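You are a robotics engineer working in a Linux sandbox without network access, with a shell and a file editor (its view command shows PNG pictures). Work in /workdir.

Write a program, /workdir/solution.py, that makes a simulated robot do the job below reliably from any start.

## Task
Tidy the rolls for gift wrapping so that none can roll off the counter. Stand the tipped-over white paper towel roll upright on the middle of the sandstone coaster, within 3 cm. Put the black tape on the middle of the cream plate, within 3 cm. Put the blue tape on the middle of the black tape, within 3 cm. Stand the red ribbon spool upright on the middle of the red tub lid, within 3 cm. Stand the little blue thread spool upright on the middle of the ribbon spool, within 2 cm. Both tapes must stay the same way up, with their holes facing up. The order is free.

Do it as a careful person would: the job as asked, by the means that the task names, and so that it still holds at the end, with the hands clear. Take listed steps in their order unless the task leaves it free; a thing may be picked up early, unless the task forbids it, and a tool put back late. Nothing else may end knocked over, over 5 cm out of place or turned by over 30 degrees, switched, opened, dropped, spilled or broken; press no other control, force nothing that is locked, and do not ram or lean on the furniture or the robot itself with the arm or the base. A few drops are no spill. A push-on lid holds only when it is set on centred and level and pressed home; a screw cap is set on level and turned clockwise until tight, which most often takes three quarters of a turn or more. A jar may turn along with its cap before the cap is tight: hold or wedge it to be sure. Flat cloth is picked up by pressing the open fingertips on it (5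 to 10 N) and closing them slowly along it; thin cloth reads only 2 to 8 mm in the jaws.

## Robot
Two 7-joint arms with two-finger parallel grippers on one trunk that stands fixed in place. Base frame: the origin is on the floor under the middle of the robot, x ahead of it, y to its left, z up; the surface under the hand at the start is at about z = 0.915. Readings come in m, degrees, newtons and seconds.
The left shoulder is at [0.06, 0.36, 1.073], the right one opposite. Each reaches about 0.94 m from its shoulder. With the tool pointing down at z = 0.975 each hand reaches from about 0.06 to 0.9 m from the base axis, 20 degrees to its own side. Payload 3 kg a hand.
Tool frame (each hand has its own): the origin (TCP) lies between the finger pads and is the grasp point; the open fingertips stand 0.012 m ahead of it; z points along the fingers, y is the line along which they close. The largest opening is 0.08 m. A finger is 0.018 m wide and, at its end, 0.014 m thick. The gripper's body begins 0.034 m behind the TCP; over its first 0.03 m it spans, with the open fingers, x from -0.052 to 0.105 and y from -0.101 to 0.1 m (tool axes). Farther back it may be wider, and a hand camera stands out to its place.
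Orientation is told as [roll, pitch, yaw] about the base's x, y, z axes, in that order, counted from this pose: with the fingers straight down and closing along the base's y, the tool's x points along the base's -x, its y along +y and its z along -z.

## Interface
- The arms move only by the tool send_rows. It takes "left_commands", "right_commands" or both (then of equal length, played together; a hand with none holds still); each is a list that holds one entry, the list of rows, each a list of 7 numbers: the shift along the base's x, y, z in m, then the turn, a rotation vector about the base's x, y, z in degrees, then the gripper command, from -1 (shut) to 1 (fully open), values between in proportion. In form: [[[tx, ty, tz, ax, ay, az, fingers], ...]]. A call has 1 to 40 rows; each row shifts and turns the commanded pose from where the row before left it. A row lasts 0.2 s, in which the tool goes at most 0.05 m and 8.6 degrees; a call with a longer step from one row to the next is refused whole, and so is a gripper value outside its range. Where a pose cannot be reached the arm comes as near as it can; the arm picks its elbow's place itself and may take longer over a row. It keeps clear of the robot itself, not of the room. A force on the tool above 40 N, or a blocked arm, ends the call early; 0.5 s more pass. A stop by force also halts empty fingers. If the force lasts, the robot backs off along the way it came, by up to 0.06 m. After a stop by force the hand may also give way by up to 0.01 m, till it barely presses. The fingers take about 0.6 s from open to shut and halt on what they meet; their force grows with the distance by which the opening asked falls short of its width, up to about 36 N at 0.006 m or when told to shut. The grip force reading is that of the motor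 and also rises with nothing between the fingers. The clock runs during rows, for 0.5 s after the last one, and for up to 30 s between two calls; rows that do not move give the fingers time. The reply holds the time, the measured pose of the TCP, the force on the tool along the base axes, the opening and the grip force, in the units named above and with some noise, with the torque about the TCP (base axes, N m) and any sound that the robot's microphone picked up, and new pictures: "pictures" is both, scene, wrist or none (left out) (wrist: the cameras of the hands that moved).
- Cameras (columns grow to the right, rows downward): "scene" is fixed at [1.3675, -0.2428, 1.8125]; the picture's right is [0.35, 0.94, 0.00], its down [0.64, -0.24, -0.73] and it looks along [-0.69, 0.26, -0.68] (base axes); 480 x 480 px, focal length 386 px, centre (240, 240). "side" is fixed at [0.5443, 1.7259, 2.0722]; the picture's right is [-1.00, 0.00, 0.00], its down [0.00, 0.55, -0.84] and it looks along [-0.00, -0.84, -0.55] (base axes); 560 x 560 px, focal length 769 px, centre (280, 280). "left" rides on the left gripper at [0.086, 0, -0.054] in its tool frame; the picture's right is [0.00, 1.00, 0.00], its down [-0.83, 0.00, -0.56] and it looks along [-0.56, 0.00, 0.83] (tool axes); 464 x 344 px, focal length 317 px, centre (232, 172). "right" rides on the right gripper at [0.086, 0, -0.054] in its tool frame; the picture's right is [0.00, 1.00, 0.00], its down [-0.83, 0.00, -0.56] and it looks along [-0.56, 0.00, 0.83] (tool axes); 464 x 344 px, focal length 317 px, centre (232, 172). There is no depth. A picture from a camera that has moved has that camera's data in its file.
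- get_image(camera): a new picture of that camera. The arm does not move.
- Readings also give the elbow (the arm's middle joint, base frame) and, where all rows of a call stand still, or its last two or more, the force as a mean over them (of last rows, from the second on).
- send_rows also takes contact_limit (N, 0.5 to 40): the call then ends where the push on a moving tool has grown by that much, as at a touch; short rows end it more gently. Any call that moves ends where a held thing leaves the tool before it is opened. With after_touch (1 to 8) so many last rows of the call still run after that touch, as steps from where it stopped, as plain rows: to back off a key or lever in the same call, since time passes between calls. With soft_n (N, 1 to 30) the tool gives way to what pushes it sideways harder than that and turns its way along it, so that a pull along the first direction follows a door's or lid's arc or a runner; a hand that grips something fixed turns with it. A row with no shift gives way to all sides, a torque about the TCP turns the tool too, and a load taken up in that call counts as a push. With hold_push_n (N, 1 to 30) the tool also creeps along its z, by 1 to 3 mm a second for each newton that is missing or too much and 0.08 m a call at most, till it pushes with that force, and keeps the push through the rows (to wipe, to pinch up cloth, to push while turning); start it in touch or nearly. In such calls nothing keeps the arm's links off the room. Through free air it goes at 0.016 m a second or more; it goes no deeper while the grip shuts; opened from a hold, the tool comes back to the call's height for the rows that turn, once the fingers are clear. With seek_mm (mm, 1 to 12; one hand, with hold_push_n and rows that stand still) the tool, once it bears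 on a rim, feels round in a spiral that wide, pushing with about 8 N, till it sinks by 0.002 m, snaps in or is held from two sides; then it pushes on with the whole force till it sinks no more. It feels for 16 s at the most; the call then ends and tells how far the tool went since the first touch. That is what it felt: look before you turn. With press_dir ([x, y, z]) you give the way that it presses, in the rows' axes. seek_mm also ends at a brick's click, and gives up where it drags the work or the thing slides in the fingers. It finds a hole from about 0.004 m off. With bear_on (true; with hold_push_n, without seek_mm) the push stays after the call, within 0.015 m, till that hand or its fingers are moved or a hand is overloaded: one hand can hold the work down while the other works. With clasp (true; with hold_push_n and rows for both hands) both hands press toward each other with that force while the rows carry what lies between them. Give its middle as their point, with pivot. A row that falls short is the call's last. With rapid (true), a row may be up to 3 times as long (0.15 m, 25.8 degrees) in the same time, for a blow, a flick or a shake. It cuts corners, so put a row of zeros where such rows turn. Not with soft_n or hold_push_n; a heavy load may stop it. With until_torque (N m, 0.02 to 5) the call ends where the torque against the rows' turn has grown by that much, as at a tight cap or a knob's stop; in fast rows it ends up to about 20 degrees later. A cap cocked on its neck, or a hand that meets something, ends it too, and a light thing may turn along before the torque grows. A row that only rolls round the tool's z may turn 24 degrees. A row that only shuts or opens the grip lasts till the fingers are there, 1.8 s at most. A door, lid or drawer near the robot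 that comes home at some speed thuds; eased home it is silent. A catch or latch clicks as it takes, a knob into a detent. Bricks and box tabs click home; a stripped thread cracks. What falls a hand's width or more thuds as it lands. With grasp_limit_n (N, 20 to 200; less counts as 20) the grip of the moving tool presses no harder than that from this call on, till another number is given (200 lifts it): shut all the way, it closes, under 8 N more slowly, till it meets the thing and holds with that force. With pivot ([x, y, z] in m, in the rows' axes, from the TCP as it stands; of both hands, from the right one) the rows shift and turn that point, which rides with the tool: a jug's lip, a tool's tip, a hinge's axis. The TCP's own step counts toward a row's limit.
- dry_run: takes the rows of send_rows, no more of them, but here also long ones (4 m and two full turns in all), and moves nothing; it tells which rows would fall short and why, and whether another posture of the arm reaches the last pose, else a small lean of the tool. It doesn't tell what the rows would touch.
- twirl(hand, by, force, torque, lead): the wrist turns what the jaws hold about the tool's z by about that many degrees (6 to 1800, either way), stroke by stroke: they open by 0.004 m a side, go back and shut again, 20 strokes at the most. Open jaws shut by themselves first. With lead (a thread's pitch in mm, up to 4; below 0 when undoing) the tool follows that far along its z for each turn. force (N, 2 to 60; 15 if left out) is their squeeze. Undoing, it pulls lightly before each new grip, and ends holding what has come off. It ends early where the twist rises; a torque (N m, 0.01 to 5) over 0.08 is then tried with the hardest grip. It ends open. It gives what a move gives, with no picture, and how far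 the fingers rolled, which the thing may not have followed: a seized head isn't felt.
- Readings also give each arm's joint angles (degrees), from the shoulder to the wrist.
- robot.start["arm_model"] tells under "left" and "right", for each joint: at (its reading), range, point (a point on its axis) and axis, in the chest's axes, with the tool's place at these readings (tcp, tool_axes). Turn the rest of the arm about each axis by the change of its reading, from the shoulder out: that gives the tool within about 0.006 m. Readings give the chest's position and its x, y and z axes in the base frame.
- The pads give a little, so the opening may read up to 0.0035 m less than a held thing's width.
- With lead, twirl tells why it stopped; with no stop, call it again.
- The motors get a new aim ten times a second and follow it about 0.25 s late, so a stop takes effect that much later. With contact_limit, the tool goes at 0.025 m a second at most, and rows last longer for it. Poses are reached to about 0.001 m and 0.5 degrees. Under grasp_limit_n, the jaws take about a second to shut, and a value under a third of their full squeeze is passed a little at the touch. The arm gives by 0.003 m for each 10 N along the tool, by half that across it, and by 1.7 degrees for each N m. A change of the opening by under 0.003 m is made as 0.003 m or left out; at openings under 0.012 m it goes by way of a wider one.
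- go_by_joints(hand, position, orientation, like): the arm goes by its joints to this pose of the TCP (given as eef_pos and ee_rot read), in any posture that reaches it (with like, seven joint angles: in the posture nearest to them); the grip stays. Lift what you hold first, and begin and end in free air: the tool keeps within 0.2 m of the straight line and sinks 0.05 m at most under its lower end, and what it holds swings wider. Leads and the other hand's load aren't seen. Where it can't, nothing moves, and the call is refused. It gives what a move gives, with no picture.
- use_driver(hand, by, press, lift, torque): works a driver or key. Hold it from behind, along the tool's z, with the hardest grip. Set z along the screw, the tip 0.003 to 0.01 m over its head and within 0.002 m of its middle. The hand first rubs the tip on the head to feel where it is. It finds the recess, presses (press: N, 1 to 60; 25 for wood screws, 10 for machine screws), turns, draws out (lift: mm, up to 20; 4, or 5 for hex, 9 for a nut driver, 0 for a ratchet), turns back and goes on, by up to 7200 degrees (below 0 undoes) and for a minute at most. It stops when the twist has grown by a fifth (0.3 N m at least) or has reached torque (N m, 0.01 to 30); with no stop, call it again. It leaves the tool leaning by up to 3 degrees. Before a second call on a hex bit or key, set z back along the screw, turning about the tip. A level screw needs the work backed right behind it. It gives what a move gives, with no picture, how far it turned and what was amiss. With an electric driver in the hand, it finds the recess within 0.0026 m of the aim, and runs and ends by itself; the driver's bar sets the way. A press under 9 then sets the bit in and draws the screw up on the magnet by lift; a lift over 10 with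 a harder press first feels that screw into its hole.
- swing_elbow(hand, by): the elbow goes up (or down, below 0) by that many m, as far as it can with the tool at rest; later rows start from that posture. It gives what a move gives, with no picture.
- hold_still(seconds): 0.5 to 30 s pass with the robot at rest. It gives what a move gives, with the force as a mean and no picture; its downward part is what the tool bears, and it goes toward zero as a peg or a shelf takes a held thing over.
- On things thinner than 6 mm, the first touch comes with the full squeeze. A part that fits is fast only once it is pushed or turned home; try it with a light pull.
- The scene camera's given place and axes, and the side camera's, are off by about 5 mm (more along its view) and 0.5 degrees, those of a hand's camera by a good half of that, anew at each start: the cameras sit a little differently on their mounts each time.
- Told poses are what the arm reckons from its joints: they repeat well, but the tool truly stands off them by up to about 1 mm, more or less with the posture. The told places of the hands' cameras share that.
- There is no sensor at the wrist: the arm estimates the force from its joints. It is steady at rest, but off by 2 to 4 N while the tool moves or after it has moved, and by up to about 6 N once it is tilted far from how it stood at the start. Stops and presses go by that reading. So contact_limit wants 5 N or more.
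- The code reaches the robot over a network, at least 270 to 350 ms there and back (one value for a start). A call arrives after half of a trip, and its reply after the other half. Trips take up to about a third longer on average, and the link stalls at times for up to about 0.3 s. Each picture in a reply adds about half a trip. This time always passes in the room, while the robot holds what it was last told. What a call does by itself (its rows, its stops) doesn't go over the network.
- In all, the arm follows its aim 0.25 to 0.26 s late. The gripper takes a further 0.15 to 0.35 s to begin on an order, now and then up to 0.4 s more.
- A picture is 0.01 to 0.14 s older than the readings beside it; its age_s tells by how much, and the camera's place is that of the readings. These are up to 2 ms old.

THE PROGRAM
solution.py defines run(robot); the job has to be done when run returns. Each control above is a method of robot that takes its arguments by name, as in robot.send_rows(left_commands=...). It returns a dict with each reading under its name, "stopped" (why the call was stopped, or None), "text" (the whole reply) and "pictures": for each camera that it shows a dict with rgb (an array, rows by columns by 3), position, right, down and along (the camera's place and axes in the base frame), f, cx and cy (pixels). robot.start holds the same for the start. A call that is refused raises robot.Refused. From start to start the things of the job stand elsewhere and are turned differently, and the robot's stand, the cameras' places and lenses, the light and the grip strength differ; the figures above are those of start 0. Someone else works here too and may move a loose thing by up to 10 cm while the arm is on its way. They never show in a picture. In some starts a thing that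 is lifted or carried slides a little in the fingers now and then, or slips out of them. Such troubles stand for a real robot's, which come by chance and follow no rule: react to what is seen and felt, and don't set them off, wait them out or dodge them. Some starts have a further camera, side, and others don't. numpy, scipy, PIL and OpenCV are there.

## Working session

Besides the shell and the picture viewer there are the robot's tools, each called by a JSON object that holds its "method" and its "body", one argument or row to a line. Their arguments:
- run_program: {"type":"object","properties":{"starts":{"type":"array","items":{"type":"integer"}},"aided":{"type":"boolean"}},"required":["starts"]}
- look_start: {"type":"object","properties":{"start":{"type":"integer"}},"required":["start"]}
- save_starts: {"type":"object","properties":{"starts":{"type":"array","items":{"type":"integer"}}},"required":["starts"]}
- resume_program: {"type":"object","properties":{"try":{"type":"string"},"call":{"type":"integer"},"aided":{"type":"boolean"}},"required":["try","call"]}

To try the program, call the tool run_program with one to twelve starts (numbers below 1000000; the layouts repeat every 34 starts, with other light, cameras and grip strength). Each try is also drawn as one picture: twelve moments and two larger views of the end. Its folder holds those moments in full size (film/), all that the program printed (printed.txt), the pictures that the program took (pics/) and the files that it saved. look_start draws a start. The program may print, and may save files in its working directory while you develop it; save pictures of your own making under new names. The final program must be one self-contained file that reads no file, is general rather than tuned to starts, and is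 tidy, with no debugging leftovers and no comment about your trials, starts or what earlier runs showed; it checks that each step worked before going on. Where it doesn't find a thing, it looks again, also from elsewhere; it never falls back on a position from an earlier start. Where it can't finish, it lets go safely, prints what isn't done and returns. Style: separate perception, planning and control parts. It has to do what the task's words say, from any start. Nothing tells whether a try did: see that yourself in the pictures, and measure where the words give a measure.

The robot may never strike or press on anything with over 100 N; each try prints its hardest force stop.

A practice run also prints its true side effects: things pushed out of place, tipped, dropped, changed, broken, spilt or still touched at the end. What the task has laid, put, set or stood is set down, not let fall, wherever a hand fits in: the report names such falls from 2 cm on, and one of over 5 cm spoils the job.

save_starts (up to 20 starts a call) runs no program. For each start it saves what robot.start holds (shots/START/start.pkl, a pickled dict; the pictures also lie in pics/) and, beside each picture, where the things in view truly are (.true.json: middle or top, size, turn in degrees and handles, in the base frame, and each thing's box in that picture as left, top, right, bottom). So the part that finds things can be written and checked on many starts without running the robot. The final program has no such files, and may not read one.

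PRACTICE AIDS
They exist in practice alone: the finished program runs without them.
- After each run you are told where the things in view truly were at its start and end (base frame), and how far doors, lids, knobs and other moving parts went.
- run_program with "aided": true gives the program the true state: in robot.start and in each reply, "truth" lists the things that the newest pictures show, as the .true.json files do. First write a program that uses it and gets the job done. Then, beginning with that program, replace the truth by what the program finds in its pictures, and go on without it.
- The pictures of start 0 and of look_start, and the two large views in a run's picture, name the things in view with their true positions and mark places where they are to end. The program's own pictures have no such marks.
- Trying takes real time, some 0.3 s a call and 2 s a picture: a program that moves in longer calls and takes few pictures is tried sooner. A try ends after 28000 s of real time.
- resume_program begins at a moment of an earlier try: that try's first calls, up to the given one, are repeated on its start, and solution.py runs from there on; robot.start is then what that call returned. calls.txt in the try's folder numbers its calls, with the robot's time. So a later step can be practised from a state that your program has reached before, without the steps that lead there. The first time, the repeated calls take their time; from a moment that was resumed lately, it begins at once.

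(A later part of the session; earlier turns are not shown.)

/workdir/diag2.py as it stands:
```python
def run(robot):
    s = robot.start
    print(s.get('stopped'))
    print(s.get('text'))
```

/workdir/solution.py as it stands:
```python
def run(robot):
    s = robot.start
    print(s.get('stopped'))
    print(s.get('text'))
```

{"method": "resume_program", "body": {
  "try": "043_start270",
  "call": 136
}}

```text
start 270: the program ran to its end; ended at 257 s after 0 calls; force stops 1, the hardest at 40 N; side effects: thread spool is still touched; picture: runs/050_start270/film.png
truly, at the start (base frame, m): paper towel roll middle [0.769, -0.428, 0.951], turned 76.0 degrees; sandstone coaster middle [0.6, -0.254, 0.918], turned 81.0 degrees; duct tape middle [0.418, -0.246, 0.939], turned 71.0 degrees; side plate middle [0.311, 0.135, 0.924], turned 90.0 degrees; masking tape middle [0.485, 0.447, 0.927], turned 177.0 degrees; ribbon spool middle [0.354, 0.488, 0.935], turned 78.0 degrees; food tub lid middle [0.733, 0.462, 1.013], turned -130.0 degrees; thread spool middle [0.311, 0.313, 0.931], turned -103.0 degrees; gift box lid middle [0.592, 0.009, 1.174], turned -72.0 degrees; pink gift box middle [0.592, 0.009, 1.118], turned -72.0 degrees; gift box lid middle [0.588, 0.005, 1.038], turned -81.0 degrees; food tub middle [0.733, 0.462, 0.961], turned -130.0 degrees; pink gift box middle [0.588, 0.005, 0.981], turned -81.0 degrees; balloons pack middle [0.77, 0.22, 1.024], turned -100.0 degrees; cake candles pack middle [0.756, -0.04, 1.008], turned -84.0 degrees; treat bags pack middle [0.805, -0.07, 1.02], turned -76.0 degrees
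truly, at the end (base frame, m): paper towel roll middle [0.769, -0.428, 0.951], turned 76.0 degrees; sandstone coaster middle [0.6, -0.254, 0.918], turned 81.0 degrees; duct tape middle [0.31, 0.135, 0.946], turned 165.0 degrees; side plate middle [0.311, 0.135, 0.924], turned 90.0 degrees; masking tape middle [0.311, 0.136, 0.982], turned 147.0 degrees; ribbon spool middle [0.732, 0.461, 1.038], turned 18.0 degrees; food tub lid middle [0.733, 0.462, 1.013], turned -130.0 degrees; thread spool middle [0.734, 0.463, 1.086], turned 1.0 degrees; food tub middle [0.733, 0.462, 0.961], turned -130.0 degrees; gift box lid middle [0.592, 0.009, 1.174], turned -72.0 degrees; balloons pack middle [0.77, 0.22, 1.024], turned -100.0 degrees; pink gift box middle [0.592, 0.009, 1.118], turned -72.0 degrees; party napkins pack middle [0.85, 0.195, 1.049], turned -82.0 degrees; gift box lid middle [0.588, 0.005, 1.038], turned -81.0 degrees; streamers pack middle [0.807, 0.091, 1.036], turned -90.0 degrees; pink gift box middle [0.588, 0.005, 0.981], turned -81.0 degrees
None
taken
```

```bash
cd /workdir && cp final_043.py solution.py && cmp solution.py runs/043_start275/solution.py && python3 -c "import ast;ast.parse(open('solution.py').read());print('restored, parses')" && ls runs/043_start270/pics | sed -n '1,200p' | grep png | tr '\n' ' ' && cat tl.py
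```

```text
restored, parses
000_left.png 000_right.png 000_scene.png 000_side.png 003_left.png 004_right.png 007_left.png 008_right.png 010_left.png 011_right.png 014_left.png 015_right.png 017_left.png 018_right.png 021_left.png 022_right.png 024_left.png 025_right.png 031_scene.png 032_side.png 035_right.png 037_right.png 046_left.png 047_right.png 048_scene.png 049_side.png 051_left.png 052_right.png 053_scene.png 054_side.png 061_left.png 062_right.png 070_left.png 073_left.png 082_left.png 083_right.png 084_scene.png 085_side.png 087_left.png 088_right.png 089_scene.png 090_side.png 097_left.png 098_right.png 106_left.png 108_left.png 117_left.png 118_right.png 119_scene.png 120_side.png 122_left.png 123_right.png 124_scene.png 125_side.png 131_left.png 132_right.png 139_left.png 142_left.png 150_left.png 151_right.png 152_scene.png 153_side.png 155_left.png 156_right.png 157_scene.png 158_side.png 167_left.png 168_right.png 176_right.png 177_scene.png 178_side.png 180_right.png 181_scene.png 182_side.png 191_left.png 192_right.png 193_scene.png 194_side.png 196_left.png 197_right.png 198_scene.png 199_side.png 201_left.png 202_right.png 203_scene.png 204_side.png 210_left.png 211_right.png 218_left.png 219_scene.png 220_side.png 222_left.png 223_scene.png 224_side.png 226_right.png 227_scene.png 228_side.png import sys,cv2,glob,numpy as np
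d=sys.argv[1]; nc=int(sys.argv[2]); ims=[]
for n in sys.argv[3:]:
    f=glob.glob(f'runs/{d}/pics/{int(n):03d}_*.png')[0]; im=cv2.imread(f); s=400/im.shape[1]; im=cv2.resize(im,None,fx=s,fy=s,interpolation=cv2.INTER_AREA)
    cv2.putText(im,f.split('/')[-1][:-4],(4,16),0,.55,(0,255,255),2); ims.append(im)
h=max(i.shape[0] for i in ims);w=400
W=np.zeros((h*((len(ims)+nc-1)//nc),w*nc,3),np.uint8)
for k,i in enumerate(ims): W[k//nc*h:k//nc*h+i.shape[0],k%nc*w:k%nc*w+i.shape[1]]=i
cv2.imwrite('v.png',W)
```

```bash
cd /workdir && cp diag2.py solution.py && sed -n '88,110p' runs/043_start270/calls.txt
```

```text
88 163.3 s send_rows
89 163.7 s get_image
90 165.6 s send_rows
91 165.9 s get_image
92 167.1 s send_rows
93 170.0 s send_rows
94 172.2 s send_rows
95 173.9 s send_rows
96 184.7 s send_rows
97 189.5 s send_rows
98 189.8 s get_image
99 190.4 s get_image
100 190.9 s get_image
101 191.4 s get_image
102 194.2 s send_rows
103 194.5 s get_image
104 195.0 s get_image
105 195.6 s get_image
106 196.1 s get_image
107 198.8 s send_rows
108 200.0 s send_rows
109 201.1 s send_rows
110 202.8 s send_rows
```

{"method": "resume_program", "body": {
  "try": "043_start270",
  "call": 94
}}

```text
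start 270: the program ran to its end; ended at 172 s after 0 calls; force stops 0; side effects: ribbon spool is still touched; picture: runs/051_start270/film.png
truly, at the start (base frame, m): paper towel roll middle [0.769, -0.428, 0.951], turned 76.0 degrees; sandstone coaster middle [0.6, -0.254, 0.918], turned 81.0 degrees; duct tape middle [0.418, -0.246, 0.939], turned 71.0 degrees; side plate middle [0.311, 0.135, 0.924], turned 90.0 degrees; masking tape middle [0.485, 0.447, 0.927], turned 177.0 degrees; ribbon spool middle [0.354, 0.488, 0.935], turned 78.0 degrees; food tub lid middle [0.733, 0.462, 1.013], turned -130.0 degrees; thread spool middle [0.311, 0.313, 0.931], turned -103.0 degrees; gift box lid middle [0.592, 0.009, 1.174], turned -72.0 degrees; pink gift box middle [0.592, 0.009, 1.118], turned -72.0 degrees; gift box lid middle [0.588, 0.005, 1.038], turned -81.0 degrees; food tub middle [0.733, 0.462, 0.961], turned -130.0 degrees; pink gift box middle [0.588, 0.005, 0.981], turned -81.0 degrees; balloons pack middle [0.77, 0.22, 1.024], turned -100.0 degrees; cake candles pack middle [0.756, -0.04, 1.008], turned -84.0 degrees; treat bags pack middle [0.805, -0.07, 1.02], turned -76.0 degrees
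truly, at the end (base frame, m): paper towel roll middle [0.769, -0.428, 0.951], turned 76.0 degrees; sandstone coaster middle [0.6, -0.254, 0.918], turned 81.0 degrees; duct tape middle [0.31, 0.135, 0.946], turned 165.0 degrees; side plate middle [0.311, 0.135, 0.924], turned 90.0 degrees; masking tape middle [0.311, 0.136, 0.982], turned 147.0 degrees; ribbon spool middle [0.354, 0.487, 0.935], turned 78.0 degrees; food tub lid middle [0.733, 0.462, 1.013], turned -130.0 degrees; thread spool middle [0.311, 0.313, 0.931], turned -103.0 degrees; food tub middle [0.733, 0.462, 0.961], turned -130.0 degrees; ribbed tumbler middle [0.55, -0.438, 0.989], turned -14.0 degrees; ribbed tumbler middle [0.305, -0.735, 1.001], turned -47.0 degrees
None
time_s: 172.2
left_eef_pos: [0.3555, 0.4872, 0.938]
left_ee_rot: [0.3, 11.9, 10.1]
left_force: [1.1, -1.7, -0.3]
left_mean force: [1.08, -1.66, -0.37]
left_ft_torque: [0.52, 0.11, 0.1]
left_grip_width: 0.0598
left_grasp_force: 34.4
left_joint angles: [-9.0, -21.2, -14.0, 160.2, -9.7, 52.5, -4.7]
left_elbow: [0.018, 0.3739, 1.3969]
right_eef_pos: [0.3994, -0.518, 1.3603]
right_ee_rot: [0.1, 9.9, -0.1]
right_force: [-0.8, -1.0, 0.6]
right_mean force: [-0.86, -0.99, 0.6]
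right_ft_torque: [0.06, -0.06, -0.09]
right_grip_width: 0.0536
right_grasp_force: 0.0
right_joint angles: [-1.5, -20.6, -15.1, 94.4, -8.6, 115.0, -18.2]
right_elbow: [0.023, -0.381, 1.397]
left joints allow a turn about the tool's z of: [240.0, -130.0]
chest position: [-0.0, -0.0001, 1.073]
chest axes: [[1.0, 0.0, 0.0], [0.0, 1.0, 0.0], [0.0, 0.0, 1.0]]
```

```bash
cd /workdir && cp final_043.py solution.py && cmp solution.py runs/043_start275/solution.py && echo restored
```

```text
restored
```

```bash
cd /workdir && cp diag2.py solution.py
```

```text
(no output)
```

{"method": "resume_program", "body": {
  "try": "043_start270",
  "call": 107
}}

```text
start 270: the program ran to its end; ended at 199 s after 0 calls; force stops 0; side effects: ribbon spool is still touched; picture: runs/052_start270/film.png
truly, at the start (base frame, m): paper towel roll middle [0.769, -0.428, 0.951], turned 76.0 degrees; sandstone coaster middle [0.6, -0.254, 0.918], turned 81.0 degrees; duct tape middle [0.418, -0.246, 0.939], turned 71.0 degrees; side plate middle [0.311, 0.135, 0.924], turned 90.0 degrees; masking tape middle [0.485, 0.447, 0.927], turned 177.0 degrees; ribbon spool middle [0.354, 0.488, 0.935], turned 78.0 degrees; food tub lid middle [0.733, 0.462, 1.013], turned -130.0 degrees; thread spool middle [0.311, 0.313, 0.931], turned -103.0 degrees; gift box lid middle [0.592, 0.009, 1.174], turned -72.0 degrees; pink gift box middle [0.592, 0.009, 1.118], turned -72.0 degrees; gift box lid middle [0.588, 0.005, 1.038], turned -81.0 degrees; food tub middle [0.733, 0.462, 0.961], turned -130.0 degrees; pink gift box middle [0.588, 0.005, 0.981], turned -81.0 degrees; balloons pack middle [0.77, 0.22, 1.024], turned -100.0 degrees; cake candles pack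 middle [0.756, -0.04, 1.008], turned -84.0 degrees; treat bags pack middle [0.805, -0.07, 1.02], turned -76.0 degrees
truly, at the end (base frame, m): paper towel roll middle [0.769, -0.428, 0.951], turned 76.0 degrees; sandstone coaster middle [0.6, -0.254, 0.918], turned 81.0 degrees; duct tape middle [0.31, 0.135, 0.946], turned 165.0 degrees; side plate middle [0.311, 0.135, 0.924], turned 90.0 degrees; masking tape middle [0.311, 0.136, 0.982], turned 147.0 degrees; ribbon spool middle [0.732, 0.461, 1.038], turned 18.0 degrees; food tub lid middle [0.733, 0.462, 1.013], turned -130.0 degrees; thread spool middle [0.311, 0.313, 0.931], turned -103.0 degrees; food tub middle [0.733, 0.462, 0.961], turned -130.0 degrees; gift box lid middle [0.592, 0.009, 1.174], turned -72.0 degrees; balloons pack middle [0.77, 0.22, 1.024], turned -100.0 degrees; pink gift box middle [0.592, 0.009, 1.118], turned -72.0 degrees; party napkins pack middle [0.85, 0.195, 1.049], turned -82.0 degrees; gift box lid middle [0.588, 0.005, 1.038], turned -81.0 degrees; streamers pack middle [0.807, 0.091, 1.036], turned -90.0 degrees; pink gift box middle [0.588, 0.005, 0.981], turned -81.0 degrees
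stopped in row 7 (left hand): the force on the tool changed by as much as was asked; the commanded pose now lies on the row's line, as far along as the tool got
time_s: 198.8
left_eef_pos: [0.7331, 0.4602, 1.0409]
left_ee_rot: [0.4, 12.1, -49.8]
left_force: [1.1, -1.5, -0.1]
left_ft_torque: [0.31, 0.14, 0.08]
left_grip_width: 0.0598
left_grasp_force: 34.6
left_joint angles: [0.2, 29.5, -7.8, 80.8, -6.7, 76.3, -54.6]
left_elbow: [0.2871, 0.3697, 1.3078]
right_eef_pos: [0.565, 0.1291, 1.3383]
right_ee_rot: [0.0, -19.4, 63.0]
right_force: [-0.9, -1.1, 0.0]
right_ft_torque: [0.06, -0.07, -0.09]
right_grip_width: 0.0536
right_grasp_force: 0.2
right_joint angles: [32.5, 24.9, 15.8, 50.7, -0.9, 86.7, -17.3]
right_elbow: [0.221, -0.231, 1.326]
left joints allow a turn about the tool's z of: [160.0, -200.0]
chest position: [-0.0, -0.0001, 1.073]
chest axes: [[1.0, 0.0, 0.0], [0.0, 1.0, 0.0], [0.0, 0.0, 1.0]]
stopped in row 7 (left hand): the force on the tool changed by as much as was asked; the commanded pose now lies on the row's line, as far along as the tool got
```

```bash
cd /workdir && cp final_043.py solution.py && cmp solution.py runs/043_start275/solution.py && echo restored
```

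```text
restored
```

```bash
cd /workdir && cp diag2.py solution.py
```

```text
(no output)
```

{"method": "resume_program", "body": {
  "try": "043_start270",
  "call": 124
}}

```text
start 270: the program ran to its end; ended at 229 s after 0 calls; force stops 1, the hardest at 40 N; side effects: none; picture: runs/053_start270/film.png
truly, at the start (base frame, m): paper towel roll middle [0.769, -0.428, 0.951], turned 76.0 degrees; sandstone coaster middle [0.6, -0.254, 0.918], turned 81.0 degrees; duct tape middle [0.418, -0.246, 0.939], turned 71.0 degrees; side plate middle [0.311, 0.135, 0.924], turned 90.0 degrees; masking tape middle [0.485, 0.447, 0.927], turned 177.0 degrees; ribbon spool middle [0.354, 0.488, 0.935], turned 78.0 degrees; food tub lid middle [0.733, 0.462, 1.013], turned -130.0 degrees; thread spool middle [0.311, 0.313, 0.931], turned -103.0 degrees; gift box lid middle [0.592, 0.009, 1.174], turned -72.0 degrees; pink gift box middle [0.592, 0.009, 1.118], turned -72.0 degrees; gift box lid middle [0.588, 0.005, 1.038], turned -81.0 degrees; food tub middle [0.733, 0.462, 0.961], turned -130.0 degrees; pink gift box middle [0.588, 0.005, 0.981], turned -81.0 degrees; balloons pack middle [0.77, 0.22, 1.024], turned -100.0 degrees; cake candles pack middle [0.756, -0.04, 1.008], turned -84.0 degrees; treat bags pack middle [0.805, -0.07, 1.02], turned -76.0 degrees
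truly, at the end (base frame, m): paper towel roll middle [0.769, -0.428, 0.951], turned 76.0 degrees; sandstone coaster middle [0.6, -0.254, 0.918], turned 81.0 degrees; duct tape middle [0.31, 0.135, 0.946], turned 165.0 degrees; side plate middle [0.311, 0.135, 0.924], turned 90.0 degrees; masking tape middle [0.311, 0.136, 0.982], turned 147.0 degrees; ribbon spool middle [0.732, 0.461, 1.038], turned 18.0 degrees; food tub lid middle [0.733, 0.462, 1.013], turned -130.0 degrees; thread spool middle [0.311, 0.313, 0.931], turned -103.0 degrees; ribbed tumbler middle [0.55, -0.438, 0.989], turned -14.0 degrees; pink gift box middle [0.588, 0.005, 0.981], turned -81.0 degrees; gift box lid middle [0.588, 0.005, 1.038], turned -81.0 degrees; ribbed tumbler middle [0.305, -0.735, 1.001], turned -47.0 degrees; pink gift box middle [0.592, 0.009, 1.118], turned -72.0 degrees; food tub middle [0.733, 0.462, 0.961], turned -130.0 degrees
stopped in row 1 (left hand): the force on the tool passed its limit at 40 N (the readings are from after the stop); the commanded pose is now the measured one
time_s: 229.1
left_eef_pos: [0.3111, 0.313, 0.9336]
left_ee_rot: [0.1, 34.0, 9.7]
left_force: [1.8, -1.5, 0.5]
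left_mean force: [1.3, -2.14, 0.75]
left_ft_torque: [0.18, 0.14, -0.19]
left_grip_width: 0.0248
left_grasp_force: 34.4
left_joint angles: [1.8, -17.0, 3.2, 157.8, 9.2, 72.7, 8.9]
left_elbow: [0.046, 0.3559, 1.3989]
right_eef_pos: [0.4001, -0.5197, 1.3601]
right_ee_rot: [0.0, 10.1, -0.1]
right_force: [0.0, -1.1, -0.5]
right_mean force: [0.09, -1.09, -0.49]
right_ft_torque: [0.05, 0.06, 0.08]
right_grip_width: 0.0536
right_grasp_force: 0.0
right_joint angles: [-4.2, -20.1, -13.3, 94.2, -8.1, 114.9, -19.1]
right_elbow: [0.025, -0.377, 1.397]
left joints allow a turn about the tool's z of: [280.0, -110.0]
chest position: [-0.0, -0.0001, 1.073]
chest axes: [[1.0, 0.0, 0.0], [0.0, 1.0, 0.0], [0.0, 0.0, 1.0]]
stops so far: 1, the hardest at 40 N
stopped in row 1 (left hand): the force on the tool passed its limit at 40 N (the readings are from after the stop); the commanded pose is now the measured one
```

```bash
cd /workdir && cp final_043.py solution.py && cmp solution.py runs/043_start275/solution.py && echo restored
```

```text
restored
```

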